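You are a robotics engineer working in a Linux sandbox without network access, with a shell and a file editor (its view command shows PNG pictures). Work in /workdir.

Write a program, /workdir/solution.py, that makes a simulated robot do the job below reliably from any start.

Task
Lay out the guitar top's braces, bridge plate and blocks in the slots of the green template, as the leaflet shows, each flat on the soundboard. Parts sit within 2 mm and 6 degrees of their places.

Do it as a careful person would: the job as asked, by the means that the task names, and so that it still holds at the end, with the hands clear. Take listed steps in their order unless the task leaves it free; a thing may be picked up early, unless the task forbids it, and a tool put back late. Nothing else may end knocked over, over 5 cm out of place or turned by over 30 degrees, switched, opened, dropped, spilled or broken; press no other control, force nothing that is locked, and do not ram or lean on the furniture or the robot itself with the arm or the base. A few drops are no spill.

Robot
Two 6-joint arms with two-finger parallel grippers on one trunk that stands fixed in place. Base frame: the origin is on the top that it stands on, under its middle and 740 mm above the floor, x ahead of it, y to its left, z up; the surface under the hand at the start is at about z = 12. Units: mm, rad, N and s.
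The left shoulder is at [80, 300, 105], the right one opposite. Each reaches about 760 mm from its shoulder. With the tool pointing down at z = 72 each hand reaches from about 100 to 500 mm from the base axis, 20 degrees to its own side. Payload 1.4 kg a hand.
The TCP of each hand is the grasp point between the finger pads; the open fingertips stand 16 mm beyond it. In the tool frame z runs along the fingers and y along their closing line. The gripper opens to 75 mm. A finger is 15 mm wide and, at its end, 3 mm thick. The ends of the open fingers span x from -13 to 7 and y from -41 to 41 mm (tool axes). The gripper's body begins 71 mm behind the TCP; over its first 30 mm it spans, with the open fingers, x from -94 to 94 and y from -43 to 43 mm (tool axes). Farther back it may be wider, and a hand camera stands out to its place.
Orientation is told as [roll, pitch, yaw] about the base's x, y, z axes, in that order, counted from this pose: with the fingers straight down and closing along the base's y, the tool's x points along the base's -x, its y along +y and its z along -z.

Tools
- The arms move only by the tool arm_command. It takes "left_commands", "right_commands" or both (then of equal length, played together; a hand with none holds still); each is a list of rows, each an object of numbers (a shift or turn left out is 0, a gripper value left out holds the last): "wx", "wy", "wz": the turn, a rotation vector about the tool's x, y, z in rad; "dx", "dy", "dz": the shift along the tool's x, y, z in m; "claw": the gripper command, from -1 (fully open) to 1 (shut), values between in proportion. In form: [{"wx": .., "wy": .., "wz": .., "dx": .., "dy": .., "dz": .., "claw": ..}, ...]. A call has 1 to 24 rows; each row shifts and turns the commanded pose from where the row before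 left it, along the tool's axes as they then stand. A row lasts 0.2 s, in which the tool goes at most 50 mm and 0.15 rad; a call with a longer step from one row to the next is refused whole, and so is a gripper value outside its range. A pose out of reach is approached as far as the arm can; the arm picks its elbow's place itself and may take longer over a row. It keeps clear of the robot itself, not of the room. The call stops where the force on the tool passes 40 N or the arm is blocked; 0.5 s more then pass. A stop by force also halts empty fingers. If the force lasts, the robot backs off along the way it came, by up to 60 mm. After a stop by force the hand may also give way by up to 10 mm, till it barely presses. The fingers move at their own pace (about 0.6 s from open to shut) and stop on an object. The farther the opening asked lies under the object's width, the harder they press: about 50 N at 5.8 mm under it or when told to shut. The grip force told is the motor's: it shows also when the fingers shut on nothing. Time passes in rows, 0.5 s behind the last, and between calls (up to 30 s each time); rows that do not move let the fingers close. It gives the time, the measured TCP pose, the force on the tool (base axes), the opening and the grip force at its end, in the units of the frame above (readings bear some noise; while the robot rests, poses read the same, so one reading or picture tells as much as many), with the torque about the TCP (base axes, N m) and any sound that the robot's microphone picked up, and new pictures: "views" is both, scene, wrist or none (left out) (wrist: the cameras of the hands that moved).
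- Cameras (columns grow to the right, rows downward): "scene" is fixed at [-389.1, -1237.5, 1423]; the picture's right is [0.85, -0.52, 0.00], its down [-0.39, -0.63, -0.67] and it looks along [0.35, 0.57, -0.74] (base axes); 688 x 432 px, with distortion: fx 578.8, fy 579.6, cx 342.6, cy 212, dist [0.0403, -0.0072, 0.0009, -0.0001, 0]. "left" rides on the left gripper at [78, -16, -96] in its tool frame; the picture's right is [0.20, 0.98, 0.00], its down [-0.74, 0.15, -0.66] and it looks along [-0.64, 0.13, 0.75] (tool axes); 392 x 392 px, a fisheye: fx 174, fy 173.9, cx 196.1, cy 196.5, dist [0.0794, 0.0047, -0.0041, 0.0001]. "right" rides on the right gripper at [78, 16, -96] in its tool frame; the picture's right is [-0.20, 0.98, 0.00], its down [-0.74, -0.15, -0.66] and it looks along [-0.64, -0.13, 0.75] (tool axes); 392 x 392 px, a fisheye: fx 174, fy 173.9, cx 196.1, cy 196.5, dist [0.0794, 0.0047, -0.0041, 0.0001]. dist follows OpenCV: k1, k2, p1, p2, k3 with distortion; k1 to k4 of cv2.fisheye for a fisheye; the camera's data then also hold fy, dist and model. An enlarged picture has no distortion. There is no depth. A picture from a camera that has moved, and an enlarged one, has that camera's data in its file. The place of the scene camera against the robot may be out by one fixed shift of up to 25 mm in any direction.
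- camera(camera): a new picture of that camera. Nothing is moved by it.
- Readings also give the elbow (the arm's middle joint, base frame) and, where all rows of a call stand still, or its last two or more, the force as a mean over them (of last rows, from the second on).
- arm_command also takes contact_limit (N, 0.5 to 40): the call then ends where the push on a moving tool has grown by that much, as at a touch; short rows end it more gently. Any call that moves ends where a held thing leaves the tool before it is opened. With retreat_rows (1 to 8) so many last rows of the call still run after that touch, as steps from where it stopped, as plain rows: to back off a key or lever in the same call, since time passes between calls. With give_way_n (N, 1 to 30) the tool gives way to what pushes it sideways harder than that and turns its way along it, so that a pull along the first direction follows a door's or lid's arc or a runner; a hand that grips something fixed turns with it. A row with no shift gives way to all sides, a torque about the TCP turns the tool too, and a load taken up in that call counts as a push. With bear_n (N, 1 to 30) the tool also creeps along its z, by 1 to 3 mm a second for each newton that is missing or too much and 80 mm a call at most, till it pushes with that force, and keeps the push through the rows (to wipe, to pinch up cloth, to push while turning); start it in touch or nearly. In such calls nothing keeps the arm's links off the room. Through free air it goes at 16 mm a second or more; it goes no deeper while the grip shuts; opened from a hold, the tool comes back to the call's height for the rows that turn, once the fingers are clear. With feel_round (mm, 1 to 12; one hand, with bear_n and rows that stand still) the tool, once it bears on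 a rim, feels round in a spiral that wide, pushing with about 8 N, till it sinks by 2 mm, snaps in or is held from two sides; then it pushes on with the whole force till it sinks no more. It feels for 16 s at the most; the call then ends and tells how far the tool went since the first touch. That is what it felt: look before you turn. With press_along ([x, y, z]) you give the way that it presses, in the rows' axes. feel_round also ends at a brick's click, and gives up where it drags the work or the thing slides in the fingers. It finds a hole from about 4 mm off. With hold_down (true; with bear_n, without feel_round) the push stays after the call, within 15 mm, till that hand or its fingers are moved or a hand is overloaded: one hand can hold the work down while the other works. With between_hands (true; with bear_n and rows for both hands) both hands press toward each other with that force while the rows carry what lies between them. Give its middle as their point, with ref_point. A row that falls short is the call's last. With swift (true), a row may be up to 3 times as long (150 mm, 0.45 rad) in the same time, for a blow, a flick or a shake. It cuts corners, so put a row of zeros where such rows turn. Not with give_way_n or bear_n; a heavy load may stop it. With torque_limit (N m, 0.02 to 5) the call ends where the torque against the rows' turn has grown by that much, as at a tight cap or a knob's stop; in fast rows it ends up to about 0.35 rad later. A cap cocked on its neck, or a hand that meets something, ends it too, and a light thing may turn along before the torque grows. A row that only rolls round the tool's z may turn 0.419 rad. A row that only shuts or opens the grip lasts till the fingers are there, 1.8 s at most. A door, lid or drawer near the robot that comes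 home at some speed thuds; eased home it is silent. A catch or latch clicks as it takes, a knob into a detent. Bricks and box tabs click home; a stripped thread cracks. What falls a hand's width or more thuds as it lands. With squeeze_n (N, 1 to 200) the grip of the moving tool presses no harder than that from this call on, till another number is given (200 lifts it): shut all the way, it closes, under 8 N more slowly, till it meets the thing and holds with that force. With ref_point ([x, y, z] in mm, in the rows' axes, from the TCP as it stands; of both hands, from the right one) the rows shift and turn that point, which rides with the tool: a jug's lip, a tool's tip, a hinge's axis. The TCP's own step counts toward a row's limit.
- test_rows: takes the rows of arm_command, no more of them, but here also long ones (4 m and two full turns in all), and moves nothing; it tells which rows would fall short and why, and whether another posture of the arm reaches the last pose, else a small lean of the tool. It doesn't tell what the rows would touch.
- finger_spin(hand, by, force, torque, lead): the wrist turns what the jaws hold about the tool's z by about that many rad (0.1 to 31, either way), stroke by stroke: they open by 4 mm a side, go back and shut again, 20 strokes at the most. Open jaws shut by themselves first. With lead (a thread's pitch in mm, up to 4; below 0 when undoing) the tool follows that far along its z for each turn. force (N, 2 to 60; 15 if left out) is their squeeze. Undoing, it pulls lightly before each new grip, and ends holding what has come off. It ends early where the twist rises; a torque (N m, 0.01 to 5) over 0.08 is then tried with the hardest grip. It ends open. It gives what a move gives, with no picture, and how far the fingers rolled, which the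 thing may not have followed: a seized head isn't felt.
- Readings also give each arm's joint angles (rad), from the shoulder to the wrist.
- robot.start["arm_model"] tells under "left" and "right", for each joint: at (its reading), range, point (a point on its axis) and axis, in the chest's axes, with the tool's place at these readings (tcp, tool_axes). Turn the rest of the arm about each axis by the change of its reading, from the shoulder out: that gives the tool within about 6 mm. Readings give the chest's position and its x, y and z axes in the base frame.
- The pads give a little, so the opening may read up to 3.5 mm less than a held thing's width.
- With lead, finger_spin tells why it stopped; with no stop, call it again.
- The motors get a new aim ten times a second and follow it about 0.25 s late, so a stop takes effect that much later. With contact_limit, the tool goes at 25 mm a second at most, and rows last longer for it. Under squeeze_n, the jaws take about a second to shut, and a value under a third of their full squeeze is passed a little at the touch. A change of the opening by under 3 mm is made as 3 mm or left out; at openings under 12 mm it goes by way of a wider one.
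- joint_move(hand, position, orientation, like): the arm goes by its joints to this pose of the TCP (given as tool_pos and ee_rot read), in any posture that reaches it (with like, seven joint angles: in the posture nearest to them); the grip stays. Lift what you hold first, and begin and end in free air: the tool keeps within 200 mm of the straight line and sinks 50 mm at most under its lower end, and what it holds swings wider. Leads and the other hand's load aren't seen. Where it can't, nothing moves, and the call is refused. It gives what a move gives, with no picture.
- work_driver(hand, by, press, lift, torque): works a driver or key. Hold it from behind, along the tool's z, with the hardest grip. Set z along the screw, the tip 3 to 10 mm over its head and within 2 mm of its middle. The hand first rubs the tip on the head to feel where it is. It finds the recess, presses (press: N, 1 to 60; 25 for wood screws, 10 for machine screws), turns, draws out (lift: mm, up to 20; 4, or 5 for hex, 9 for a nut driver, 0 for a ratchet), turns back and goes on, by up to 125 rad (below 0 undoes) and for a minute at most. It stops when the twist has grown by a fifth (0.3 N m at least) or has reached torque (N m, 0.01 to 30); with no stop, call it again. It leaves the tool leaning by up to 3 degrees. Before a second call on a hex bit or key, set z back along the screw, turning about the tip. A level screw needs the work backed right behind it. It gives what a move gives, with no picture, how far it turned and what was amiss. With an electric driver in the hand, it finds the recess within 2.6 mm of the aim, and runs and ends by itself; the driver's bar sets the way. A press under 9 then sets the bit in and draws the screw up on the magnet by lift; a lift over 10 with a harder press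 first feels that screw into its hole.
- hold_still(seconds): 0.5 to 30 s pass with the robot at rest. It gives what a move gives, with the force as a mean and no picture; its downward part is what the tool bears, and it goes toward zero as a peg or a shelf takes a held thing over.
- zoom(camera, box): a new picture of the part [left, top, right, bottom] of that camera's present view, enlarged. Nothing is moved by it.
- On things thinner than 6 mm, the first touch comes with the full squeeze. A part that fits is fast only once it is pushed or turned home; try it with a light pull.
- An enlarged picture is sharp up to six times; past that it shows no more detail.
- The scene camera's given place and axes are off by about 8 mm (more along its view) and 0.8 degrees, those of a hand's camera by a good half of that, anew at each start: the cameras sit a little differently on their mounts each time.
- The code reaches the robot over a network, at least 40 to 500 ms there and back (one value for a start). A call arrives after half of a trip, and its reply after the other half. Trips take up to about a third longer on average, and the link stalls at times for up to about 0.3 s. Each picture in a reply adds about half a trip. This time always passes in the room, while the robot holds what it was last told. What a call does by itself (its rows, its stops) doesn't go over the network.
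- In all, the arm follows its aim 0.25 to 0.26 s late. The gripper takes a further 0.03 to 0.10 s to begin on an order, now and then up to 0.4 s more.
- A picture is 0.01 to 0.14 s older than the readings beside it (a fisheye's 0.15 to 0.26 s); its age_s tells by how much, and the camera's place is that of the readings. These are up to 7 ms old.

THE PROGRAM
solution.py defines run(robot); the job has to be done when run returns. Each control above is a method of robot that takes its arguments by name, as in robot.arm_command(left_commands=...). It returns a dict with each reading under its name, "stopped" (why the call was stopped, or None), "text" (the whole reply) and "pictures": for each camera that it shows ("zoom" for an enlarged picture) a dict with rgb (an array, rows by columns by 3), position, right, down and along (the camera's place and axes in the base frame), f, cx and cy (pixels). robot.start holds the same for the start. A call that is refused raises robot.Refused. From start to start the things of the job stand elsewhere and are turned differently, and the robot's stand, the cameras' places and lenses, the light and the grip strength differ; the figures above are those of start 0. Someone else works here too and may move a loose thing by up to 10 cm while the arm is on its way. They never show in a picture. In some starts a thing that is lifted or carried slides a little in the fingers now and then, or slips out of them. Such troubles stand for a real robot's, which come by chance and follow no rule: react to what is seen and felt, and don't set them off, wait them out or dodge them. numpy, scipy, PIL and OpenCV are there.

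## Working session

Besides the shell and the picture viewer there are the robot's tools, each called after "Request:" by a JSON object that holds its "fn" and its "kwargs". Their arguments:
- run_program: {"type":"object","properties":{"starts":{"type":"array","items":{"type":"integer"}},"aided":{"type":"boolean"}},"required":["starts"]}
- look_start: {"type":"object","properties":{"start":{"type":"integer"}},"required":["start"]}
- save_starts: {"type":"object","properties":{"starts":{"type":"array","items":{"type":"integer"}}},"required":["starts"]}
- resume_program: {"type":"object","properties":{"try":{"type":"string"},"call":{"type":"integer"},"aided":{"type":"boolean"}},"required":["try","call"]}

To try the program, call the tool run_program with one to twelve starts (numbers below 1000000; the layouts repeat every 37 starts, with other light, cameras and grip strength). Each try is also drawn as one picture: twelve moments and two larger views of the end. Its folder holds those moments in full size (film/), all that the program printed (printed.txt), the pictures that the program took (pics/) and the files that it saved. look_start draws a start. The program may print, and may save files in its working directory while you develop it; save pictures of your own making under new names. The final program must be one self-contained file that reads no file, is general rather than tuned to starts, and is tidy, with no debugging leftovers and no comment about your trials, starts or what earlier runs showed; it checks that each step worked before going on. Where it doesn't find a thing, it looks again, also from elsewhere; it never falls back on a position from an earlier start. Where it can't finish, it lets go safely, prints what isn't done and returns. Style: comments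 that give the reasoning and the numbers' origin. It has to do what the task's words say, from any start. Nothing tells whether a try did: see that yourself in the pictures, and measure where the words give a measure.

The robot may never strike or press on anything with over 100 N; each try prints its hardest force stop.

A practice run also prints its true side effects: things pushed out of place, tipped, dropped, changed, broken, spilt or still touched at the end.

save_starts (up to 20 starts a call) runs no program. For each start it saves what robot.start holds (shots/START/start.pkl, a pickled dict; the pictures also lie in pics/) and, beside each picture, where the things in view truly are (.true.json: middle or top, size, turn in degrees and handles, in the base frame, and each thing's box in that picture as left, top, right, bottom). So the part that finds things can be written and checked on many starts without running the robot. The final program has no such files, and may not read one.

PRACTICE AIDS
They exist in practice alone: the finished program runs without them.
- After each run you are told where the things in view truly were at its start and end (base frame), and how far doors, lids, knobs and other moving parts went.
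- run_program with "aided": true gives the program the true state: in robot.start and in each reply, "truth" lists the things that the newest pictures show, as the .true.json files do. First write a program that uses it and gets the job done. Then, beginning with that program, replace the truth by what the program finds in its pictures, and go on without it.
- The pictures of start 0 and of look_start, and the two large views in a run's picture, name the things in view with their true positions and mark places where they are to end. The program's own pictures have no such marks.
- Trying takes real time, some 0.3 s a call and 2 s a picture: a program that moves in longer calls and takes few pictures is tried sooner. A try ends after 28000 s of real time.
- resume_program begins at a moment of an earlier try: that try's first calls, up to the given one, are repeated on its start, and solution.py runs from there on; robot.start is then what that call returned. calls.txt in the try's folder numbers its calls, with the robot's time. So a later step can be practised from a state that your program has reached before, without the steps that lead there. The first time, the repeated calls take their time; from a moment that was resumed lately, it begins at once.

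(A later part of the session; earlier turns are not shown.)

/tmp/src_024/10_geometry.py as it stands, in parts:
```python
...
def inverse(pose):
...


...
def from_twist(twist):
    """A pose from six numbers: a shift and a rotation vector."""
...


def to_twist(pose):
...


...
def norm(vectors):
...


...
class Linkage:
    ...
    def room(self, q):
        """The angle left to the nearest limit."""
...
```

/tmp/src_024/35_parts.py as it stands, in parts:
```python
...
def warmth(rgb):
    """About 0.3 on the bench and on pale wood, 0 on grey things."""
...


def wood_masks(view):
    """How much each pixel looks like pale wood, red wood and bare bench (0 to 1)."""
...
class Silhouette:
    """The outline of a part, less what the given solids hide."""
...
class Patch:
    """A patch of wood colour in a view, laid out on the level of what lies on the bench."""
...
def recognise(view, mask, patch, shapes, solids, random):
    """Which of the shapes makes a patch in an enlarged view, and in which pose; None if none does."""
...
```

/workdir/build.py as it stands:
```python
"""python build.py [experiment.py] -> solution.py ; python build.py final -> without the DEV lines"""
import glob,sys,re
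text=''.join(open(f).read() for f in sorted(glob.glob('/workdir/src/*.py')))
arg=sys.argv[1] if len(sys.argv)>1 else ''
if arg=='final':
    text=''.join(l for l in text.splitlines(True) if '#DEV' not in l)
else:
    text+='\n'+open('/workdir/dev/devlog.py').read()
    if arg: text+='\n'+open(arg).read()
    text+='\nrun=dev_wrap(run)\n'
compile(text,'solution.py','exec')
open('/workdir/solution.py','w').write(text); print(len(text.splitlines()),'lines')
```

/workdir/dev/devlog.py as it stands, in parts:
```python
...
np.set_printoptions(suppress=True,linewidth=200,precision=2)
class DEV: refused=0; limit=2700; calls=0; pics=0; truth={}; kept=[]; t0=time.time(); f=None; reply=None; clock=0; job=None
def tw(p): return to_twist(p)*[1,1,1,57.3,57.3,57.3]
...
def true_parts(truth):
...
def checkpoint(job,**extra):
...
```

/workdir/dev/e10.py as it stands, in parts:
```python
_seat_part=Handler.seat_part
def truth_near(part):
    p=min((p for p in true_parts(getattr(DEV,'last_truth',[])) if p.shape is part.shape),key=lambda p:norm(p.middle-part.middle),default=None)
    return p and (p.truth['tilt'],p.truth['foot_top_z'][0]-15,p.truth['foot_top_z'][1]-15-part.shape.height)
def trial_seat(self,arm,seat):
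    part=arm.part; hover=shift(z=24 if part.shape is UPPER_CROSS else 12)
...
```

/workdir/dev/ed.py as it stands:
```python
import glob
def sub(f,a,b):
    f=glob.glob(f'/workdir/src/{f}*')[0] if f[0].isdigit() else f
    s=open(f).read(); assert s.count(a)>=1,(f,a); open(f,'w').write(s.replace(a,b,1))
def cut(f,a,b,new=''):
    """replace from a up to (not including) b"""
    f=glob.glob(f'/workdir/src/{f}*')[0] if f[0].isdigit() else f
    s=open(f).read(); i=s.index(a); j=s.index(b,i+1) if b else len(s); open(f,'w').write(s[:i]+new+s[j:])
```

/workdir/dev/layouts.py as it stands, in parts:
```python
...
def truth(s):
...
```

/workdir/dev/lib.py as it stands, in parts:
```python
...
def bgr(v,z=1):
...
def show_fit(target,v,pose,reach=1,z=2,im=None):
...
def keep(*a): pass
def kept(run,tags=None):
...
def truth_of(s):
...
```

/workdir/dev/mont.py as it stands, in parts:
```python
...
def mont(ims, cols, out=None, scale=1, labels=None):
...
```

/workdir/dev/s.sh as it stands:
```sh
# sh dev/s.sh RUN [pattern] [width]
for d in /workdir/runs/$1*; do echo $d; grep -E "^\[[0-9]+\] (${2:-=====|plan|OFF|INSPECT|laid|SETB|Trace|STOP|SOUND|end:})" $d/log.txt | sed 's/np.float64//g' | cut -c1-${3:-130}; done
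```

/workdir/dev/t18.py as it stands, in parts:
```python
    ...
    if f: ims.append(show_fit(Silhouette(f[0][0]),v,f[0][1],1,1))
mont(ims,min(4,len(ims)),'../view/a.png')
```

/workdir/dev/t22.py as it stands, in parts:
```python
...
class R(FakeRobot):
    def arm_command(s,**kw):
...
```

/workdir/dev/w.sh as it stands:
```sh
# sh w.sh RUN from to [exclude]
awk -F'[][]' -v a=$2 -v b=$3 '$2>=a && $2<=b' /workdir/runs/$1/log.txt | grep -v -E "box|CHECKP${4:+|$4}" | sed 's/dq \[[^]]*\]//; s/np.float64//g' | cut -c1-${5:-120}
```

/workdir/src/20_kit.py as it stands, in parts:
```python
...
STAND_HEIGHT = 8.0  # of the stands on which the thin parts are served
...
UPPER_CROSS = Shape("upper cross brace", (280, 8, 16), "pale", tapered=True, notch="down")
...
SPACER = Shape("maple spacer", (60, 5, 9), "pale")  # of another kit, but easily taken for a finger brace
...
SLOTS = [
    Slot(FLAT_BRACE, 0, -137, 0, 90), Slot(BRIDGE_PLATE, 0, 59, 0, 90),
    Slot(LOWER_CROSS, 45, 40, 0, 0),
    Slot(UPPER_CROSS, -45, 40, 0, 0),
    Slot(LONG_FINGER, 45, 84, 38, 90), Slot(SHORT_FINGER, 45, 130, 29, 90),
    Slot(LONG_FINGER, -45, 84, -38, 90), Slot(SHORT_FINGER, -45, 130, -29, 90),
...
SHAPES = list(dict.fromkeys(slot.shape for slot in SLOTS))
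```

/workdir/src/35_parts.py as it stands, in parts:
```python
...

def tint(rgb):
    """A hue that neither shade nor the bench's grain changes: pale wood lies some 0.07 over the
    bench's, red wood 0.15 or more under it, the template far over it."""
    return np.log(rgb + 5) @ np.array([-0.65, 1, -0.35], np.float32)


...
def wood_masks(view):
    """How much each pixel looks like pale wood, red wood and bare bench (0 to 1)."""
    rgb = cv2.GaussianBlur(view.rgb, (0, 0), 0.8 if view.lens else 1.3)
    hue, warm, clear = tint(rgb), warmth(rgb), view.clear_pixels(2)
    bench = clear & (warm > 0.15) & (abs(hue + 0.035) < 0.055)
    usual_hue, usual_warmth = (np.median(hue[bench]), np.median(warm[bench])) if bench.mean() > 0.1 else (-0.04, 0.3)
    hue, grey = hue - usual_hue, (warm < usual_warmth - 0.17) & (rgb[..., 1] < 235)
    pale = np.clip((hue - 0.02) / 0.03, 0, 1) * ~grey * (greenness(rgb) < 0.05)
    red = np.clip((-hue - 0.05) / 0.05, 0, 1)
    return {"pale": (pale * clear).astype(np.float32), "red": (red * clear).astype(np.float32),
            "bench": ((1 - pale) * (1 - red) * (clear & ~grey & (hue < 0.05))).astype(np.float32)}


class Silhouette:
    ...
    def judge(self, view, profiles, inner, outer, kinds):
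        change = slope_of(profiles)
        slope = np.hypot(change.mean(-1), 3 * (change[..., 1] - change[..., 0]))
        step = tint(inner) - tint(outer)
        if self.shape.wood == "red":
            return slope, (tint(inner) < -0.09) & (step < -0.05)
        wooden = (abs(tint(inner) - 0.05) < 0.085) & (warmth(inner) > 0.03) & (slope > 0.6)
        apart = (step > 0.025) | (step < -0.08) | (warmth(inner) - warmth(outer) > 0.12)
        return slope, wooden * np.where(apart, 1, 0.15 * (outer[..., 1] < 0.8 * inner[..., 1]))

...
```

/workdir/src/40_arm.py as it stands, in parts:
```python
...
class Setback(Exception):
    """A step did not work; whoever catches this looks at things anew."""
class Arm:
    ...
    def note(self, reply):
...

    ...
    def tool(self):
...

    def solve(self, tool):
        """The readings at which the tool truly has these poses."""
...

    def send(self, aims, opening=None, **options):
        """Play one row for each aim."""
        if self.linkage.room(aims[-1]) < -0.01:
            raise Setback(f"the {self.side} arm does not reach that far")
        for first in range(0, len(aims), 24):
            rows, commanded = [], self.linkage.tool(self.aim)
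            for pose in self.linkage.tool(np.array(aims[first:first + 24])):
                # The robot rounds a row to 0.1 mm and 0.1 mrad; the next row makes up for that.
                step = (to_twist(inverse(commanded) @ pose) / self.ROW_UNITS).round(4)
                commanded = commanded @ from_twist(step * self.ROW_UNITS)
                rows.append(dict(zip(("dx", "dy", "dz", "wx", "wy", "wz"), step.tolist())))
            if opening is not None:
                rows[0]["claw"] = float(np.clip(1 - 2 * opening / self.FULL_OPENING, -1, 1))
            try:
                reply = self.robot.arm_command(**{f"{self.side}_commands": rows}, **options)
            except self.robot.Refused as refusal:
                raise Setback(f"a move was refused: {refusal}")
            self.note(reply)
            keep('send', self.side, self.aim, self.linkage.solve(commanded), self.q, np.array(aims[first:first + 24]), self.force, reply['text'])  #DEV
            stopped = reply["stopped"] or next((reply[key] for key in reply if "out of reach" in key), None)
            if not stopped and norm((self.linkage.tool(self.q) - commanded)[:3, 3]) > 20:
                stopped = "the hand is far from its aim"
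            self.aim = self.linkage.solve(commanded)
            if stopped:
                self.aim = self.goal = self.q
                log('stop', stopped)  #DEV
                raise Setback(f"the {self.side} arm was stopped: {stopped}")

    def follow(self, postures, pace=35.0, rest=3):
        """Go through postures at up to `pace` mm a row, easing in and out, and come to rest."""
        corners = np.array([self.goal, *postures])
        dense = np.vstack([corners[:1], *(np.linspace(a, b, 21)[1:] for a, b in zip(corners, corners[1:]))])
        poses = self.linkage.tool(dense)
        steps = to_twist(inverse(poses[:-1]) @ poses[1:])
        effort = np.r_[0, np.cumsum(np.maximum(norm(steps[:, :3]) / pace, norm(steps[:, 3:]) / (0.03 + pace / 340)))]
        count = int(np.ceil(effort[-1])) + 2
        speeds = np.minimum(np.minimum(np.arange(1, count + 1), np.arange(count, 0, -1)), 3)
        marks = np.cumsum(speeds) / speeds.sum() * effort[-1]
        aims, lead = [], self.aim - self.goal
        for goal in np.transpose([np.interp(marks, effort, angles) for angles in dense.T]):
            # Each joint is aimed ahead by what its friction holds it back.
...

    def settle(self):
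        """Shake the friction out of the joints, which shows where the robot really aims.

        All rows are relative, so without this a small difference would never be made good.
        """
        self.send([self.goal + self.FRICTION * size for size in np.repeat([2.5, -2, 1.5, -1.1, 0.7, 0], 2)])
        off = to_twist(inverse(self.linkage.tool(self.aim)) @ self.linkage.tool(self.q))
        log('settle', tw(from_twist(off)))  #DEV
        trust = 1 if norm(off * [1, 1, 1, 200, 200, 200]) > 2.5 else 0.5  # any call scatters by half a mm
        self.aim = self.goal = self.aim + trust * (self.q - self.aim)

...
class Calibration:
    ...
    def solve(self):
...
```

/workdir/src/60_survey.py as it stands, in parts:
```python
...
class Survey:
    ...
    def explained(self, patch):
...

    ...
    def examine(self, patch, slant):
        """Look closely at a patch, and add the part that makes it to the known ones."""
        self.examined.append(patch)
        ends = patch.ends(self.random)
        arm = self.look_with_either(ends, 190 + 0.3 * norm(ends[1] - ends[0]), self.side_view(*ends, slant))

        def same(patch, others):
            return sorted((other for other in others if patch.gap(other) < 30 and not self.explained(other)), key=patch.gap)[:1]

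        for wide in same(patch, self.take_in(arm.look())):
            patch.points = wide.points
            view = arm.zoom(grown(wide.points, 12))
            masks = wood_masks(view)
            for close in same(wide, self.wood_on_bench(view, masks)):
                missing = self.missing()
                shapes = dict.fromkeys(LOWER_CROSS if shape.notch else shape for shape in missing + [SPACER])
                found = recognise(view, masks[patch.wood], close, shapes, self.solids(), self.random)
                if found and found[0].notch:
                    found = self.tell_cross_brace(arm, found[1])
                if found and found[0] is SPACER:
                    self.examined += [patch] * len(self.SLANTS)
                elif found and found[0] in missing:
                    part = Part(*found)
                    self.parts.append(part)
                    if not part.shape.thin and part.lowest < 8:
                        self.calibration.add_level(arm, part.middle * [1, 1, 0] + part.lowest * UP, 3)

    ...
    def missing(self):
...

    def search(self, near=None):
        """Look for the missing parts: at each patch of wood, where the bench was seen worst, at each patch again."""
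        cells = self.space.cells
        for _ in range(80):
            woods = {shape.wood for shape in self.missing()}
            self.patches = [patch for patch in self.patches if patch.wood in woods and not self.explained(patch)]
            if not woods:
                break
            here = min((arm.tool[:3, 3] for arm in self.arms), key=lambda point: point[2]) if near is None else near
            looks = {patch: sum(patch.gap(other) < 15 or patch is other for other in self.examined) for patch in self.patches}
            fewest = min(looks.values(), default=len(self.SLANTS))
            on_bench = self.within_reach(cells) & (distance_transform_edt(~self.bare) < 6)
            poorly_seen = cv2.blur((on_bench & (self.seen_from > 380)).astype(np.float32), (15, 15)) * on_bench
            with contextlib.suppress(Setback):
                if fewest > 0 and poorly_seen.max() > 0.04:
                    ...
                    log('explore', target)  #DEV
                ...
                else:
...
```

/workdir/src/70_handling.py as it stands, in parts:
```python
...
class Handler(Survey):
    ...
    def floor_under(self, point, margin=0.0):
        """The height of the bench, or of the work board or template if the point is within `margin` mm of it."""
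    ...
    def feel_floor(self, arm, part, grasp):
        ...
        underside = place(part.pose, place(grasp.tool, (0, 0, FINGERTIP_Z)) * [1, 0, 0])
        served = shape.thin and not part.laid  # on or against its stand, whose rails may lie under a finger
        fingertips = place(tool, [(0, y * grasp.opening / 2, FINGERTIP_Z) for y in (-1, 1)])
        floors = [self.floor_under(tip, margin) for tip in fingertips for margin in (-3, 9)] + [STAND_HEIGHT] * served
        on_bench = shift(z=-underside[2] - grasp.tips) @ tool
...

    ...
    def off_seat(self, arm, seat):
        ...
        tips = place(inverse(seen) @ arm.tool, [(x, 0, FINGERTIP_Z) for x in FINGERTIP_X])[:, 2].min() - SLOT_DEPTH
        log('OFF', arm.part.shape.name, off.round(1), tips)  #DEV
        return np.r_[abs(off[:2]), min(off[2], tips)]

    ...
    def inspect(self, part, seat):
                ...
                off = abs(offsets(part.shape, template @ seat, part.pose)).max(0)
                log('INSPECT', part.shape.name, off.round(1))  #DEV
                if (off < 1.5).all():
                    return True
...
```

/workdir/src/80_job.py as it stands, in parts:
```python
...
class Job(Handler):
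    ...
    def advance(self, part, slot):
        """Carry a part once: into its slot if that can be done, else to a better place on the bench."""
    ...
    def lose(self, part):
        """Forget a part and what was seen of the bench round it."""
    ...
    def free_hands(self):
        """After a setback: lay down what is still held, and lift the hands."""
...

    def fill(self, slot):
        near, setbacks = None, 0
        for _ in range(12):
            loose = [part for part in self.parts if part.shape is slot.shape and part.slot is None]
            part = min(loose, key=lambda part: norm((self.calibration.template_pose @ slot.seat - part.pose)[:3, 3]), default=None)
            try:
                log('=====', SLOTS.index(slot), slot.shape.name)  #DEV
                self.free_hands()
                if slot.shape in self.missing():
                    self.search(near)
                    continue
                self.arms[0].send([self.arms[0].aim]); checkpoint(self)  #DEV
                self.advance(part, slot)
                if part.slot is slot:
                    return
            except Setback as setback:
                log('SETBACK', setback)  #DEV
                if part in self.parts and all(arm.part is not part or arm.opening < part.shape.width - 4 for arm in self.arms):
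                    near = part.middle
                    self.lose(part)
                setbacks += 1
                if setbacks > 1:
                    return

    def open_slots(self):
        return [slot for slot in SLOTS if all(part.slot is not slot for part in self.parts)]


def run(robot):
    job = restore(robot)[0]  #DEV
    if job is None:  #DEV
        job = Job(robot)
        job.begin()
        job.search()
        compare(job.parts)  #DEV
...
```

```bash
cd /workdir; sh dev/w.sh 025_start18 58 289 "=====|glide|settle" 170 | sed 's/ brace//g; s/maple //g' | awk '/explore/{printf "%s ",$0; next}{print}' | sed 's/explore//g' | head -80; grep -A3 '"long finger' shots/18/pics/*scene*.true.json | head -0; cd dev; python -c "
from lib import *
print([(t['name'],t['centre']) for t in truth_of(18) if 'finger' in t['name']])"
```

```text
[59] sight left 0.87 296 [-1.37 0.24 -1.47 -0.15 0.09 0.13]
[70] recognise pale [144. 33. 7.] 40 [('short finger', 0.28, 1.0, [0.2, -0.2]), ('short finger', 2.34, 0.71, [2.9, 90.0])]
[73] recognise pale [258. 140. 7.] 139 [('flat', 0.89, 0.87, [0.6, 2.0]), ('flat', 0.95, 0.87, [0.8, 2.3]), ('short tone bar', 2.67, 0.67, [16.9, 90.1])]
[80] recognise pale [23. 121. 7.] 58 [('long finger', 1.3, 0.78, [1.3, 0.1]), ('spacer', 2.27, 0.68, [-7.5, -0.2]), ('spacer', 2.36, 0.7, [-2.5, 90.3])]
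[87] recognise pale [457. 74. 7.] 209 [('transverse bar', 2.72, 0.5, [1.2, 0.5]), ('transverse bar', 3.14, 0.52, [4.6, 90.0])]
[91] recognise red [417. 238. 20.] 79 [('end block', 0.16, 1.0, [-1.3, 0.1]), ('neck block', 2.18, 0.59, [-1.0, 0.1]), ('end block', 3.05, 0.5, [10.1, 89.7])]
[94] recognise pale [559. 237. 7.] 187 [('transverse bar', 0.57, 0.97, [-0.0, 0.1]), ('transverse bar', 2.71, 0.64, [-1.3, 89.7]), ('long tone bar', 2.83, 0.56, [-3.5, -0
[97] recognise pale [422. 432. 7.] 101 []
[100] recognise pale [344. 486. 7.] 60 [('spacer', 2.24, 0.62, [0.1, -0.2])]
[103] recognise red [318. 635. 20.] 101 [('neck block', 3.36, 0.36, [-8.3, -0.8])]
[112] recognise pale [349. 387. 7.] 60 [('spacer', 2.37, 0.58, [-0.2, 0.4]), ('long finger', 2.95, 0.45, [5.9, -0.2]), ('spacer', 3.08, 0.54, [2.6, 89.7
[115] recognise red [290. 322. 20.] 87 [('neck block', 0.44, 0.95, [-0.4, -0.2])]
[118] recognise pale [416. 451. 7.] 98 []
[121] recognise pale [301. 580. 7.] 67 []
[127] recognise pale [386. 84. 7.] 280 [('lower cross', 3.57, 0.34, [0.4, 0.0])]
[130] recognise pale [435. 77. 7.] 274 [('lower cross', 1.47, 0.76, [-0.8, 0.1]), ('lower cross', 3.1, 0.52, [1.3, 89.5])]
[131] notch [0. 0.67 -0.01 0. ] [449. 74.4 -0.8 0.1 0.1 -7.9]
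[141] recognise pale [133. -16. 7.] 102 []
[147] recognise pale [176. -525. 7.] 278 [('lower cross', 2.75, 0.49, [2.9, -0.2]), ('lower cross', 3.54, 0.44, [5.0, 89.7])]
[150] recognise pale [370. -607. 7.] 169 [('long tone bar', 1.37, 0.76, [2.9, -0.2]), ('long tone bar', 2.97, 0.58, [6.2, 90.1])]
[153] recognise pale [310. -518. 7.] 56 [('long finger', 2.26, 0.57, [2.5, 0.1]), ('spacer', 2.6, 0.52, [-3.8, 0.0]), ('spacer', 2.68, 0.62, [-0.7, 90.1
[156] recognise red [410. -490. 20.] 107 [('bridge plate', 1.05, 0.92, [7.7, -0.5]), ('bridge plate', 1.09, 0.93, [7.8, -0.2])]
[159] recognise pale [576. -471. 7.] 116 []
[164] recognise pale [253. -419. 7.] 39 [('short finger', 2.36, 0.58, [2.1, 0.5])]
[185] recognise pale [600. -467. 7.] 132 [('short tone bar', 2.67, 0.49, [6.1, -0.4]), ('short tone bar', 3.75, 0.37, [6.2, 89.9])]
[189] recognise pale [576. -479. 7.] 131 [('short tone bar', 2.19, 0.59, [2.7, 0.2]), ('short tone bar', 3.44, 0.44, [3.8, 89.7])]
[195]  [50. -580. 0.] [203]  [50. 490. 0.] [206]  [70. 840. 0.] [208]  [680. 660. 0.] [210]  [710. 380. 0.] [213]  [750. -290. 0.] [218]  [730. -100. 0.] [220]  [50. -780. 0.] [237]  [710. 540. 0.] [240]  [290. 970. 0.] [242]  [610. 810. 0.] [245]  [770. -160. 0.] [248]  [340. -720. 0.] [250]  [170. -870. 0.] [252]  [80. -880. 0.] [254]  [660. -710. 0.] [257]  [740. -420. 0.] [263] recognise pale [181. -539. 7.] 276 [('lower cross', 3.56, 0.36, [-8.1, 0.2]), ('lower cross', 3.91, 0.38, [5.1, 90.0])]
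[266] recognise pale [135. -39. 7.] 146 []
[274] recognise pale [347. 382. 7.] 61 [('spacer', 2.52, 0.52, [-1.9, 0.2])]
[277] recognise pale [348. 486. 7.] 60 []
[284] recognise pale [368. 597. 7.] 87 []
[289] FOUND short finger [-7. -0. 0.] 0 [-0.2 0.8]
[289] FOUND flat [-8. 2. 1.] 0 [2. 0.1]
[289] FOUND long finger [-295. 643. 1.] 70 [0.1 0.2]
[289] FOUND end block [-10. 2. -1.] 0 [0.1 -0.5]
[289] FOUND transverse bar [-10. 1. -0.] -180 [0.1 0.1]
[289] FOUND neck block [-10. 2. -0.] 0 [-0.2 -0.4]
[289] FOUND lower cross [-11. 2. -1.] 0 [-0.1 -0.1]
[289] FOUND long tone bar [-6. 1. 3.] 0 [-0.2 0.2]
[289] FOUND bridge plate [-4. 1. -0.] 0 [-0.5 0.1]
[('short finger brace', [152.0, 32.0, 6.0]), ('long finger brace', [317.0, -522.0, 6.0]), ('short finger brace', [262.0, -420.0, 6.0])]
```

```bash
cd /workdir; cat > /tmp/p4.py <<'E'
from ed import *
sub('35','''        wooden = (abs(tint(inner) - 0.05) < 0.085) & (warmth(inner) > 0.03) & (slope > 0.6)
''','''        wooden = (abs(tint(inner) - 0.05) < 0.085) & ((warmth(inner) > 0.03) | (inner[..., 1] > BLEACHED)) & (slope > 0.6)
''')
sub('35','(rgb[..., 1] < 235)','(rgb[..., 1] < BLEACHED)')
sub('35','''def tint(rgb):''','''BLEACHED = 235  # in strong light pale wood is this bright and loses its colour


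def tint(rgb):''')
cut('40','    def send(self','    def settle(','''    def send(self, aims, opening=None, **options):
        """Play one row for each aim."""
        goal, self.goal = self.goal, self.aim  # as it has to be if this fails
        if self.linkage.room(aims[-1]) < -0.01:
            raise Setback(f"the {self.side} arm does not reach that far")
        for first in range(0, len(aims), 24):
            rows, commanded = [], self.linkage.tool(self.aim)
            for pose in self.linkage.tool(np.array(aims[first:first + 24])):
                # The robot rounds a row to 0.1 mm and 0.1 mrad; the next row makes up for that.
                step = (to_twist(inverse(commanded) @ pose) / self.ROW_UNITS).round(4)
                commanded = commanded @ from_twist(step * self.ROW_UNITS)
                rows.append(dict(zip(("dx", "dy", "dz", "wx", "wy", "wz"), step.tolist())))
            if opening is not None:
                rows[0]["claw"] = float(np.clip(1 - 2 * opening / self.FULL_OPENING, -1, 1))
            try:
                reply = self.robot.arm_command(**{f"{self.side}_commands": rows}, **options)
            except self.robot.Refused as refusal:
                raise Setback(f"a move was refused: {refusal}")
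            self.note(reply)
            keep('send', self.side, self.aim, self.linkage.solve(commanded), self.q, np.array(aims[first:first + 24]), self.force, reply['text'])  #DEV
            stopped = reply["stopped"] or next((reply[key] for key in reply if "out of reach" in key), None)
            if not stopped and norm((self.linkage.tool(self.q) - commanded)[:3, 3]) > 20:
                stopped = "the hand is far from its aim"
            self.aim = self.goal = self.q if stopped else self.linkage.solve(commanded)
            if stopped:
                log('stop', stopped)  #DEV
                raise Setback(f"the {self.side} arm was stopped: {stopped}")
        self.goal = goal

    def follow(self, postures, pace=35.0, rest=3):
        """Go through postures at up to `pace` mm a row, easing in and out, and come to rest."""
        corners = np.array([self.goal, *postures])
        dense = np.vstack([corners[:1], *(np.linspace(a, b, 21)[1:] for a, b in zip(corners, corners[1:]))])
        poses = self.linkage.tool(dense)
        steps = to_twist(inverse(poses[:-1]) @ poses[1:])
        effort = np.r_[0, np.cumsum(np.maximum(norm(steps[:, :3]) / pace, norm(steps[:, 3:]) / (0.025 + pace / 400)))]
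        count = int(np.ceil(effort[-1])) + 2
        speeds = np.minimum(np.minimum(np.arange(1, count + 1), np.arange(count, 0, -1)), 3)
        marks = np.cumsum(speeds) / speeds.sum() * effort[-1]
        aims, lead = [], self.aim - self.goal
        for goal in np.transpose([np.interp(marks, effort, angles) for angles in dense.T]):
            # Each joint is aimed ahead by what its friction holds it back.
            lead = np.clip(lead + 10 * (goal - self.goal), -self.FRICTION, self.FRICTION)
            self.goal = goal
            aims.append(goal + lead)
        self.send([*aims, *[aims[-1]] * rest])

''')
sub('60','''                    self.parts.append(part)
''','''                    self.parts.append(part)
                    self.examined.pop()  # what is left of the patch is another thing
''')
sub('70','[STAND_HEIGHT] * served','[STAND_HEIGHT] * int(served)')
sub('70','served = shape.thin and not part.laid  #','served = shape.thin and not part.laid and not self.floor_under(underside)  #')
E
PYTHONPATH=dev python /tmp/p4.py; cd dev; cat t18.py; cat > t23.py <<'E'
from lib import *
def log(*a): pass
rng=np.random.default_rng(0); ims=[]
for _,n,v,pts,wood,old in kept(sys.argv[1],{'recognise'}):
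    if len(sys.argv)>2 and str(n) not in sys.argv[2:]: continue
    p=Patch.__new__(Patch); p.wood,p.eye,p.floor,p.points=wood,v.eye,0,np.array(pts); p.middle=p.points.mean(0)
    out=[]
    def log(*a): out.append(a[4])
    shapes=[s for s in SHAPES+[SPACER] if s is not UPPER_CROSS]
    f=recognise(v,wood_masks(v)[wood],p,shapes,[],rng); print(n,[(''.join(w[0] for w in e[0].split()),)+e[1:3] for e in out[0]])
    im=show_fit(Silhouette(f[0]),v,f[1],1,1) if f else bgr(v)
    cv2.putText(im,str(n),(4,18),0,.6,(0,0,255),2); ims.append(im)
mont(ims,4,'../view/a.png')
E
python t23.py 025_start18; rm ../view/a.png;  python t23.py 025_start18 80 87 127 141 147 159 185 263 >/dev/null
```

```text
from lib import *
run=sys.argv[1]; ims=[]
for n in sys.argv[2:]:
    _,n,v,pts,wood,f=kept(run,lambda t,k:t=='recognise' and k==int(n))[-1]
    im=bgr(v); dots(im,v.project(pts),(0,0,255)); ims.append(im)
    if f: ims.append(show_fit(Silhouette(f[0][0]),v,f[0][1],1,1))
mont(ims,min(4,len(ims)),'../view/a.png')
recognise pale [144.  33.   7.] 40 [('short finger brace', 0.28, 1.0, [0.3, -0.0]), ('short finger brace', 2.34, 0.71, [2.9, 89.9])]Traceback (most recent call last):
  File "/workdir/dev/t23.py", line 10, in <module>
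    f=recognise(v,wood_masks(v)[wood],p,shapes,[],rng); print(n,[(''.join(w[0] for w in e[0].split()),)+e[1:3] for e in out[0]])
                                                                                                                        ~~~^^^
IndexError: list index out of range
Traceback (most recent call last):
  File "/workdir/dev/t23.py", line 10, in <module>
    f=recognise(v,wood_masks(v)[wood],p,shapes,[],rng); print(n,[(''.join(w[0] for w in e[0].split()),)+e[1:3] for e in out[0]])
                                                                                                                        ~~~^^^
IndexError: list index out of range
```

View /workdir/view/a.png

```text
The path /workdir/view/a.png does not exist. Please provide a valid path.
```

```bash
cd /workdir/dev; sed -i 's/    def log(\*a): out.append(a\[4\])/    sys.modules["lib"].log=lambda *a: out.append(a[4])/' t23.py; python t23.py 025_start18; rm ../view/a.png;  python t23.py 025_start18 80 87 127 141 147 159 185 263 >/dev/null
```

```text
70 [('sfb', 0.28, 1.0), ('sfb', 2.34, 0.71)]
73 [('fb', 0.32, 1.0), ('fb', 0.33, 1.0), ('stb', 2.4, 0.72)]
80 [('lfb', 0.2, 1.0), ('ms', 2.25, 0.7), ('ms', 2.27, 0.68)]
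87 [('tb', 2.8, 0.49), ('tb', 3.51, 0.46)]
91 [('eb', 0.16, 1.0), ('nb', 2.18, 0.59), ('eb', 3.06, 0.5)]
94 [('tb', 0.53, 0.97), ('ltb', 2.62, 0.56), ('tb', 2.71, 0.64)]
97 []
100 [('ms', 0.51, 1.0), ('lfb', 2.8, 0.6), ('lfb', 2.85, 0.45)]
103 []
112 [('ms', 0.54, 1.0), ('lfb', 2.72, 0.53), ('lfb', 2.91, 0.53)]
115 [('nb', 0.45, 0.95), ('eb', 2.57, 0.54), ('eb', 3.17, 0.49)]
118 []
121 []
127 [('lcb', 1.37, 0.79), ('lcb', 4.48, 0.25)]
130 [('lcb', 0.58, 0.95), ('lcb', 2.99, 0.55)]
141 []
147 [('lcb', 0.66, 0.93), ('lcb', 3.13, 0.56)]
150 [('ltb', 0.24, 1.0), ('ltb', 2.76, 0.65), ('tb', 3.32, 0.36)]
153 [('lfb', 0.21, 1.0), ('ms', 2.24, 0.74), ('ms', 2.3, 0.64)]
156 [('bp', 0.98, 0.9), ('bp', 1.02, 0.92)]
159 [('stb', 0.63, 0.92), ('stb', 2.69, 0.63), ('fb', 3.05, 0.43)]
164 [('sfb', 0.33, 1.0), ('sfb', 2.49, 0.67)]
185 [('stb', 0.89, 0.91), ('fb', 2.49, 0.59), ('fb', 2.72, 0.5)]
189 [('stb', 0.53, 0.96), ('fb', 2.87, 0.5), ('fb', 3.1, 0.43)]
263 [('lcb', 1.94, 0.73), ('lcb', 3.52, 0.5)]
266 []
274 [('ms', 3.2, 0.52), ('lfb', 3.45, 0.52)]
277 [('ms', 2.02, 0.66), ('lfb', 3.39, 0.47)]
284 []
567 []
620 []
628 []
642 []
686 [('lfb', 0.23, 1.0), ('ms', 1.7, 0.7), ('ms', 2.37, 0.66)]
700 [('ltb', 1.58, 0.83), ('tb', 3.12, 0.49), ('ltb', 3.44, 0.44)]
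712 [('lfb', 2.62, 0.59)]
717 [('sfb', 0.38, 1.0), ('lfb', 3.0, 0.47), ('sfb', 3.26, 0.54)]
722 []
752 [('ms', 0.16, 1.0), ('lfb', 2.38, 0.55), ('ms', 2.58, 0.6)]
755 []
762 [('ms', 0.11, 1.0), ('lfb', 2.55, 0.55), ('lfb', 3.02, 0.5)]
774 [('stb', 1.0, 0.91), ('fb', 2.14, 0.66), ('fb', 2.43, 0.56)]
782 []
792 [('fb', 2.43, 0.54), ('stb', 2.85, 0.49), ('fb', 2.91, 0.44)]
805 [('stb', 1.26, 0.85), ('stb', 3.23, 0.53)]
```

View /workdir/view/a.png

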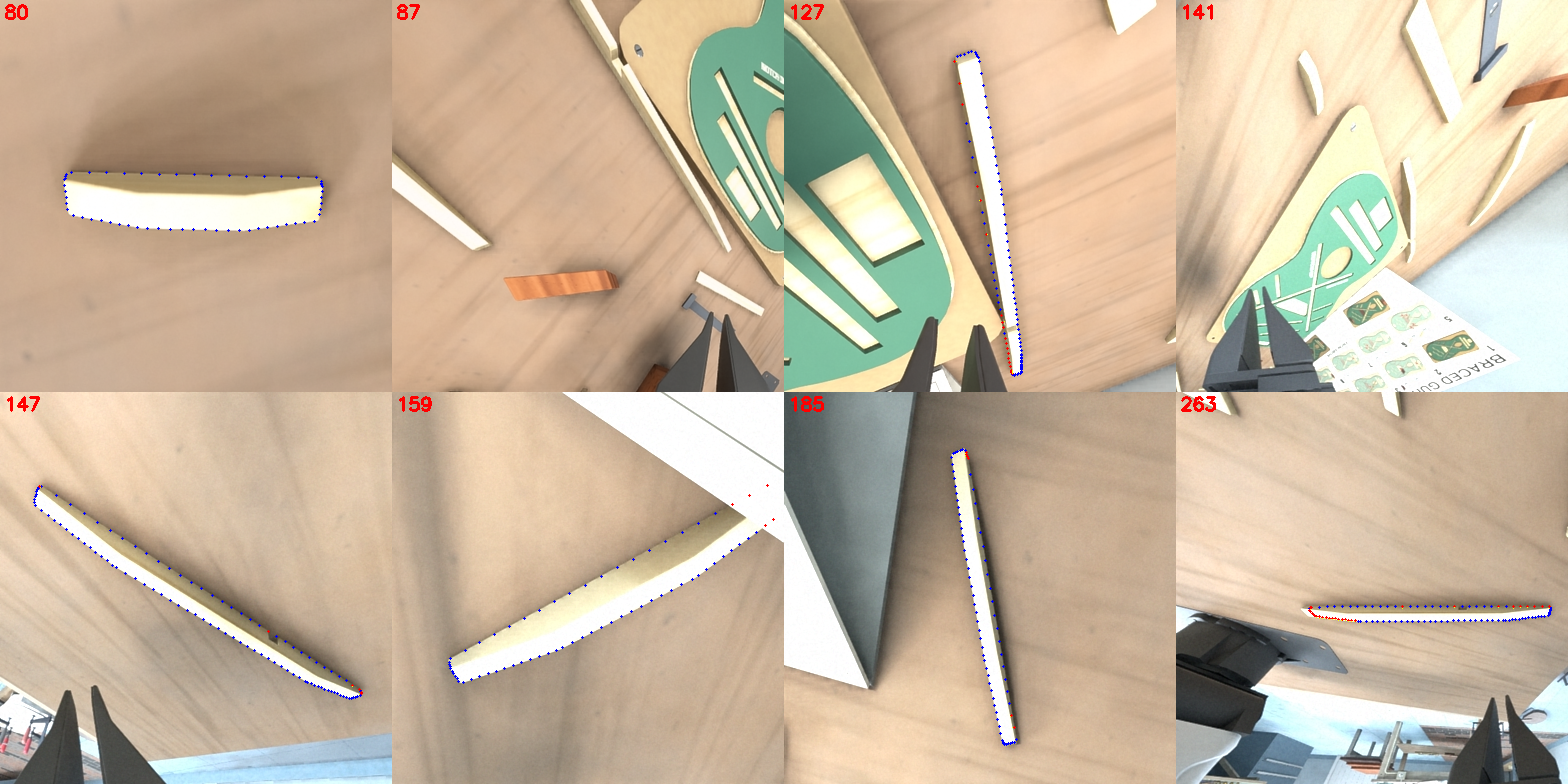

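```bash
cd /workdir; cat > /tmp/p5.py <<'E'
from ed import *
sub('70','if (off < 1.5).all():','if (off < (2, 2, 2.4)).all():  # a corner that is caught on the rim lies 4 mm high')
cut('80','    def fill(self','    def open_slots','''    def fill(self, slot):
        """Get a part into a slot, starting afresh from what is seen after each setback."""
        near, setbacks = None, 0
        for _ in range(10):
            part = None
            try:
                log('=====', SLOTS.index(slot), slot.shape.name)  #DEV
                self.free_hands()
                if not self.loose(slot):
                    self.search([slot.shape], near)
                if not self.loose(slot):
                    return
                part = self.loose(slot)[0]
                self.arms[0].send([self.arms[0].aim]); checkpoint(self)  #DEV
                self.advance(part, slot)
                if part.slot is slot:
                    return
            except Setback as setback:
                log('SETBACK', setback)  #DEV
                if part is not None and all(arm.part is not part or arm.opening < part.shape.width - 4 for arm in self.arms):
                    near = part.middle
                    self.lose(part)
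                setbacks += 1
                if setbacks > 2:
                    return

    def loose(self, slot):
        """The known parts that would fit a slot and sit in none, the nearest first."""
        seat = self.calibration.template_pose @ slot.seat
        return sorted((part for part in self.parts if part.shape is slot.shape and part.slot is None),
                      key=lambda part: norm(seat[:3, 3] - part.middle))

''')
sub('60','def search(self, near=None):','def search(self, shapes, near=None):')
sub('60','Look for the missing parts: at','Look for missing parts of these shapes: at')
sub('60','''            woods = {shape.wood for shape in self.missing()}
''','''            woods = {shape.wood for shape in self.missing() if shape in shapes}
''')
sub('60','''            self.patches = [patch for patch in self.patches if patch.wood in woods and not self.explained(patch)]
''','''            self.patches = [patch for patch in self.patches if not self.explained(patch)]
''')
sub('60','''for other in self.examined) for patch in self.patches}''','''for other in self.examined)
                     for patch in self.patches if patch.wood in woods}''')
sub('80','job.search()','job.search(SHAPES)')
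sub('70',"log('OFF', arm.part.shape.name, off.round(1), tips)","log('OFF', arm.part.shape.name, off.round(1), tips, truth_near(arm.part))")
sub('70',"log('INSPECT', part.shape.name, off.round(1))","log('INSPECT', part.shape.name, off.round(1), truth_near(part))")
open('/workdir/dev/devlog.py','a').write('''def truth_near(part):
    p=min((p for p in true_parts(getattr(DEV,'last_truth',[])) if p.shape is part.shape),key=lambda p:norm(p.middle-part.middle),default=None)
    return p and (p.truth['tilt'],p.truth['foot_top_z'][0]-15,p.truth['foot_top_z'][1]-15-int(part.shape.height))
''')
sub('dev/devlog.py','limit=2700','limit=2100')
E
PYTHONPATH=dev python /tmp/p5.py; python build.py
```

```text
1994 lines
```

Request:
{"fn": "run_program", "kwargs": {"starts": [11,18], "aided": true}}

```text
start 11: the program ran to its end; ended at 1834 s after 956 calls; force stops 0; side effects: none; picture: runs/026_start11/film.png
truly, at the start (base frame, mm): lower cross brace middle [215.0, -31.0, 8.0], turned -172.0 degrees; upper cross brace middle [348.0, -519.0, 8.0], turned 1.0 degrees; transverse bar middle [340.0, 201.0, 8.0], turned 10.0 degrees; flat brace middle [223.0, 67.0, 3.0], turned 6.0 degrees; long tone bar middle [165.0, -386.0, 7.0], turned -101.0 degrees; short tone bar middle [203.0, -613.0, 7.0], turned 126.0 degrees; long finger brace middle [224.0, 139.0, 6.0], turned -18.0 degrees; short finger brace middle [384.0, 99.0, 6.0], turned 65.0 degrees; long finger brace middle [330.0, -663.0, 6.0], turned -135.0 degrees; short finger brace middle [305.0, -764.0, 6.0], turned 97.0 degrees; bridge plate middle [421.0, -597.0, 10.0], turned -4.0 degrees; neck block middle [433.0, 25.0, 29.0], turned -147.0 degrees; end block middle [437.0, 116.0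, 33.0], turned -47.0 degrees; pickup cover middle [429.0, 340.0, 12.0], turned -95.0 degrees; maple spacer middle [359.0, 285.0, 5.0], turned -87.0 degrees; pole piece middle [299.0, 315.0, 19.0], turned -90.0 degrees
truly, at the end (base frame, mm): lower cross brace middle [382.0, -258.0, 23.0], turned -45.0 degrees; upper cross brace middle [326.0, -259.0, 23.0], turned -135.0 degrees; transverse bar middle [355.0, -116.0, 23.0], turned 0.0 degrees; flat brace middle [353.0, -93.0, 18.0], turned 0.0 degrees; long tone bar middle [341.0, -355.0, 22.0], turned 20.0 degrees; short tone bar middle [383.0, -382.0, 22.0], turned -160.0 degrees; long finger brace middle [268.0, -263.0, 21.0], turned 135.0 degrees; short finger brace middle [467.0, -301.0, 21.0], turned 45.0 degrees; long finger brace middle [440.0, -263.0, 21.0], turned -135.0 degrees; short finger brace middle [242.0, -302.0, 21.0], turned 135.0 degrees; bridge plate middle [354.0, -289.0, 17.0], turned -90.0 degrees; neck block middle [354.0, -67.0, 44.0], turned -90.0 degrees; end block middle [354.0, -439.0, 48.0], turned -90.0 degrees; pole piece middle [254.0, 395.0, 19.0], turned -90.0 degrees; bar magnet middle [247.0, 530.0, 5.0], turned -86.0 degrees; pole piece middle [254.0, 355.0, 19.0], turned -90.0 degrees
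Not done: []

start 18: the program ran to its end; ended at 2219 s after 1138 calls; force stops 0; side effects: top end block is still touched; picture: runs/026_start18/film.png
truly, at the start (base frame, mm): lower cross brace middle [460.0, 72.0, 8.0], turned 172.0 degrees; upper cross brace middle [184.0, -536.0, 8.0], turned 110.0 degrees; transverse bar middle [579.0, 232.0, 8.0], turned -20.0 degrees; flat brace middle [269.0, 136.0, 3.0], turned 15.0 degrees; long tone bar middle [363.0, -615.0, 7.0], turned 24.0 degrees; short tone bar middle [584.0, -475.0, 7.0], turned 27.0 degrees; short finger brace middle [152.0, 32.0, 6.0], turned -10.0 degrees; long finger brace middle [317.0, -522.0, 6.0], turned -178.0 degrees; short finger brace middle [262.0, -420.0, 6.0], turned -95.0 degrees; bridge plate middle [419.0, -497.0, 10.0], turned 0.0 degrees; neck block middle [294.0, 318.0, 29.0], turned 4.0 degrees; end block middle [422.0, 245.0, 33.0], turned -41.0 degrees; maple spacer middle [359.0, 385.0, 5.0], turned -87.0 degrees; pole piece middle [299.0, 375.0, 19.0], turned -90.0 degrees; pickup cover middle [429.0, 440.0, 12.0], turned -95.0 degrees; pole piece middle [299.0, 415.0, 19.0], turned -90.0 degrees
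truly, at the end (base frame, mm): lower cross brace middle [382.0, -158.0, 23.0], turned -45.0 degrees; upper cross brace middle [326.0, -158.0, 23.0], turned -135.0 degrees; transverse bar middle [354.0, -16.0, 23.0], turned 0.0 degrees; flat brace middle [354.0, 7.0, 18.0], turned 0.0 degrees; long tone bar middle [341.0, -255.0, 22.0], turned -160.0 degrees; short tone bar middle [385.0, -282.0, 22.0], turned 20.0 degrees; long finger brace middle [268.0, -163.0, 21.0], turned -45.0 degrees; short finger brace middle [242.0, -202.0, 21.0], turned 135.0 degrees; long finger brace middle [440.0, -163.0, 21.0], turned -135.0 degrees; short finger brace middle [466.0, -201.0, 21.0], turned 45.0 degrees; bridge plate middle [354.0, -189.0, 17.0], turned -90.0 degrees; neck block middle [167.0, 89.0, 29.0], turned 129.0 degrees; end block middle [118.0, -480.0, 256.0], turned 17.0 degrees; pole piece middle [299.0, 375.0, 19.0], turned -90.0 degrees; maple spacer middle [359.0, 485.0, 5.0], turned -93.0 degrees; maple spacer middle [359.0, 385.0, 5.0], turned -87.0 degrees
Not done: ['neck block', 'end block']
```

```bash
cd /workdir; sh dev/s.sh 026 "plan relay|OFF|INSPECT|SETB|REFUS|stop|SOUND|end:" 110 | sed 's/ brace//'
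```

```text
/workdir/runs/026_start11
[215] plan relay flat inf 3.02 left False 0.0 [220. 60. 0. 0. 0. 155.3]
[287] OFF flat [-1.9 -0. 2.2] 1.23 (2, 0.0, 4.0)
[293] INSPECT flat [0.5 0.3 1.1] (0, 0.0, 0.0)
[294] plan relay bridge plate inf 3.62 right False 0.02 [120. -640. 0. 0. 0. 2.3]
[360] OFF bridge plate [0.8 -0.5 4.5] 0.55 (4, -1.0, 7.0)
[366] INSPECT bridge plate [0.3 0.1 1.2] (0, 0.0, 0.0)
[367] plan relay lower cross 12.22 4.66 right True 0.41 [10. -500. 0. 0. 0. -74.3]
[426] OFF lower cross [-0.5 0.1 0.3] 1.08 (0, 0.0, 0.0)
[432] INSPECT lower cross [0.4 0.6 0.8] (0, 0.0, 0.0)
[433] plan relay upper cross inf 3.52 right True 0.17 [220. -520. 0. 0. 0. -170.9]
[490] OFF upper cross [1.4 0.3 -0.9] 2.92 (1, 0.0, 0.0)
[496] INSPECT upper cross [0.5 0.5 1.7] (0, 0.0, 0.0)
[527] OFF long finger [0.9 0.2 -1.3] 3.04 (1, 0.0, 0.0)
[533] INSPECT long finger [0.2 0.1 0.5] (0, 0.0, 0.0)
[570] OFF short finger [0.7 0. 1.4] 2.62 (0, 0.0, 0.0)
[584] OFF short finger [0.1 -0. 0.7] 2.53 (0, 0.0, 0.0)
[590] INSPECT short finger [0.3 0.4 0.7] (0, 0.0, 0.0)
[627] OFF long finger [1.9 0.7 1.9] 2.77 (4, -1.0, 4.0)
[641] OFF long finger [0.5 0. 1.7] 1.31 (3, -1.0, 3.0)
[647] INSPECT long finger [0.8 0.5 0.9] (0, 0.0, 0.0)
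[684] OFF short finger [-1.1 0. 1.6] 1.11 (0, 0.0, 0.0)
[690] INSPECT short finger [0.2 0.4 4. ] (0, 0.0, 0.0)
[694] INSPECT short finger [1.2 0.7 1.2] (0, 0.0, 0.0)
[724] OFF long tone bar [0.2 -0.3 -0. ] 3.47 (2, 0.0, 0.0)
[730] INSPECT long tone bar [0.5 0.1 0.5] (0, 0.0, 0.0)
[761] OFF short tone bar [-0.4 0.4 0.5] 2.98 (1, 0.0, 0.0)
[767] INSPECT short tone bar [0.3 0.1 0.4] (0, 0.0, 0.0)
[802] OFF transverse bar [0.7 0.3 1. ] 2.84 (0, 0.0, 0.0)
[808] INSPECT transverse bar [0.3 1. 1.5] (0, 0.0, 0.0)
[835] OFF neck block [-0.8 0. 0.8] 28.52 (0, 0.0, 0.0)
[843] INSPECT neck block [0.6 0.4 0.7] (0, 0.0, 0.0)
[873] OFF end block [4.8 -1.7 -0.7] 32.69 (2, -1.0, 1.0)
[887] SETBACK the template does not show
[928] OFF end block [-0.6 -0.7 2. ] 37.2 (0, 0.0, 0.0)
[942] OFF end block [-1.6 -0.7 1. ] 35.67 (1, -1.0, 0.0)
[948] INSPECT end block [0.4 2.2 1.1] (0, 0.0, 0.0)
[954] INSPECT end block [1.1 0.8 0.6] (0, 0.0, 0.0)
[956] end: pics 246 clock 1833.7 real 1239.43 cpu 57.48
/workdir/runs/026_start18
[186] plan relay flat inf 3.15 left False 0.0 [220. 120. 0. 0. 0. -159.5]
[189] plan relay flat inf 3.11 left False 0.0 [270. 120. 0. 0. 0. -169.7]
[255] OFF flat [0.4 -0.1 1.6] 1.14 (1, 0.0, 3.0)
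[261] INSPECT flat [0.3 0.5 0.9] (0, 0.0, 0.0)
[262] plan relay bridge plate inf 3.33 right False 0.0 [250. -510. 0. 0. 0. 57.1]
[325] OFF bridge plate [0.1 0.4 3.2] 0.94 (4, -1.0, 6.0)
[331] INSPECT bridge plate [0.4 0.1 1.1] (0, 0.0, 0.0)
[332] plan relay lower cross inf 5.4 right True 1.26 [110. -580. 0. 0. 0. 122.3]
[404] OFF lower cross [-0.2 0.2 0.2] 2.71 (1, 0.0, 0.0)
[410] INSPECT lower cross [0.3 0.4 1.4] (0, 0.0, 0.0)
[437] OFF upper cross [-1. 0.1 -0.2] 3.1 (1, 0.0, 0.0)
[443] INSPECT upper cross [0.4 0.4 1.9] (0, 0.0, 0.0)
[473] OFF long finger [0.4 0.2 0.5] 1.79 (1, 0.0, 0.0)
[479] INSPECT long finger [0.1 0.1 0.4] (0, 0.0, 0.0)
[513] OFF short finger [0.6 0.1 0.6] 2.88 (1, 0.0, 0.0)
[519] INSPECT short finger [0.1 0.2 0.1] (0, 0.0, 0.0)
[520] plan relay long finger inf 3.71 left False 0.84 [120. 140. 0. 0. 0. -135.5]
[581] OFF long finger [1.1 0.2 0.4] 2.59 (1, 0.0, 0.0)
[589] INSPECT long finger [0.3 0.3 1.4] (0, 0.0, 0.0)
[624] OFF short finger [1.2 0.4 -0.8] 0.73 (1, 0.0, 0.0)
[630] INSPECT short finger [0.3 0.1 0.5] (0, 0.0, 0.0)
[662] OFF long tone bar [0.4 -0.2 0.2] 1.97 (2, 0.0, 0.0)
[668] INSPECT long tone bar [0.7 0.7 1.3] (0, 0.0, 0.0)
[700] OFF short tone bar [0.6 0.2 0.8] 2.16 (1, 0.0, 0.0)
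[706] INSPECT short tone bar [0.5 0.5 1.2] (0, 0.0, 0.0)
[739] OFF transverse bar [0.8 0.2 -0.4] 2.46 (0, 0.0, 0.0)
[747] INSPECT transverse bar [0.6 1. 2. ] (0, 0.0, 0.0)
[774] OFF neck block [-0.2 -0.1 2.3] 30.66 (0, 0.0, 0.0)
[788] OFF neck block [1.5 0.9 6. ] 34.18 (1, 3.0, 4.0)
[802] OFF neck block [-0.1 -0.2 2.2] 30.25 (0, 0.0, 0.0)
[815] OFF neck block [-0.5 -0. 2.5] 30.4 (0, 0.0, 0.0)
[829] OFF neck block [1.3 0.8 6.4] 34.22 (1, 3.0, 4.0)
[829] SETBACK the neck block does not go into its slot
[863] OFF neck block [-0.4 -0.1 1.8] 30.74 (0, 0.0, 0.0)
[877] OFF neck block [-0.1 0.5 2.3] 30.61 (0, 0.0, 0.0)
[890] OFF neck block [-0.8 -0.2 2.5] 30.94 (1, 0.0, 0.0)
[903] OFF neck block [-0.1 -0.2 2.5] 30.87 (0, 0.0, 0.0)
[917] OFF neck block [0.1 -0.2 2.6] 31.1 (1, 0.0, 0.0)
[917] SETBACK the neck block does not go into its slot
[956] OFF neck block [0. 0.1 2. ] 29.66 (0, 0.0, 0.0)
[970] OFF neck block [-0.2 1. 2. ] 30.0 (1, 0.0, 0.0)
[983] OFF neck block [-0.1 -0.1 1.8] 29.67 (0, 0.0, 0.0)
[995] OFF neck block [-0.5 -0.3 2. ] 29.95 (0, 0.0, 0.0)
[1009] OFF neck block [1.5 0.9 6.7] 33.7 (1, 3.0, 4.0)
[1009] SETBACK the neck block does not go into its slot
[1053] SETBACK the template does not show
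[1100] SETBACK the template does not show
[1137] SETBACK the end block is not where it was
[1138] end: pics 270 clock 2218.9 real 1544.33 cpu 58.7
```

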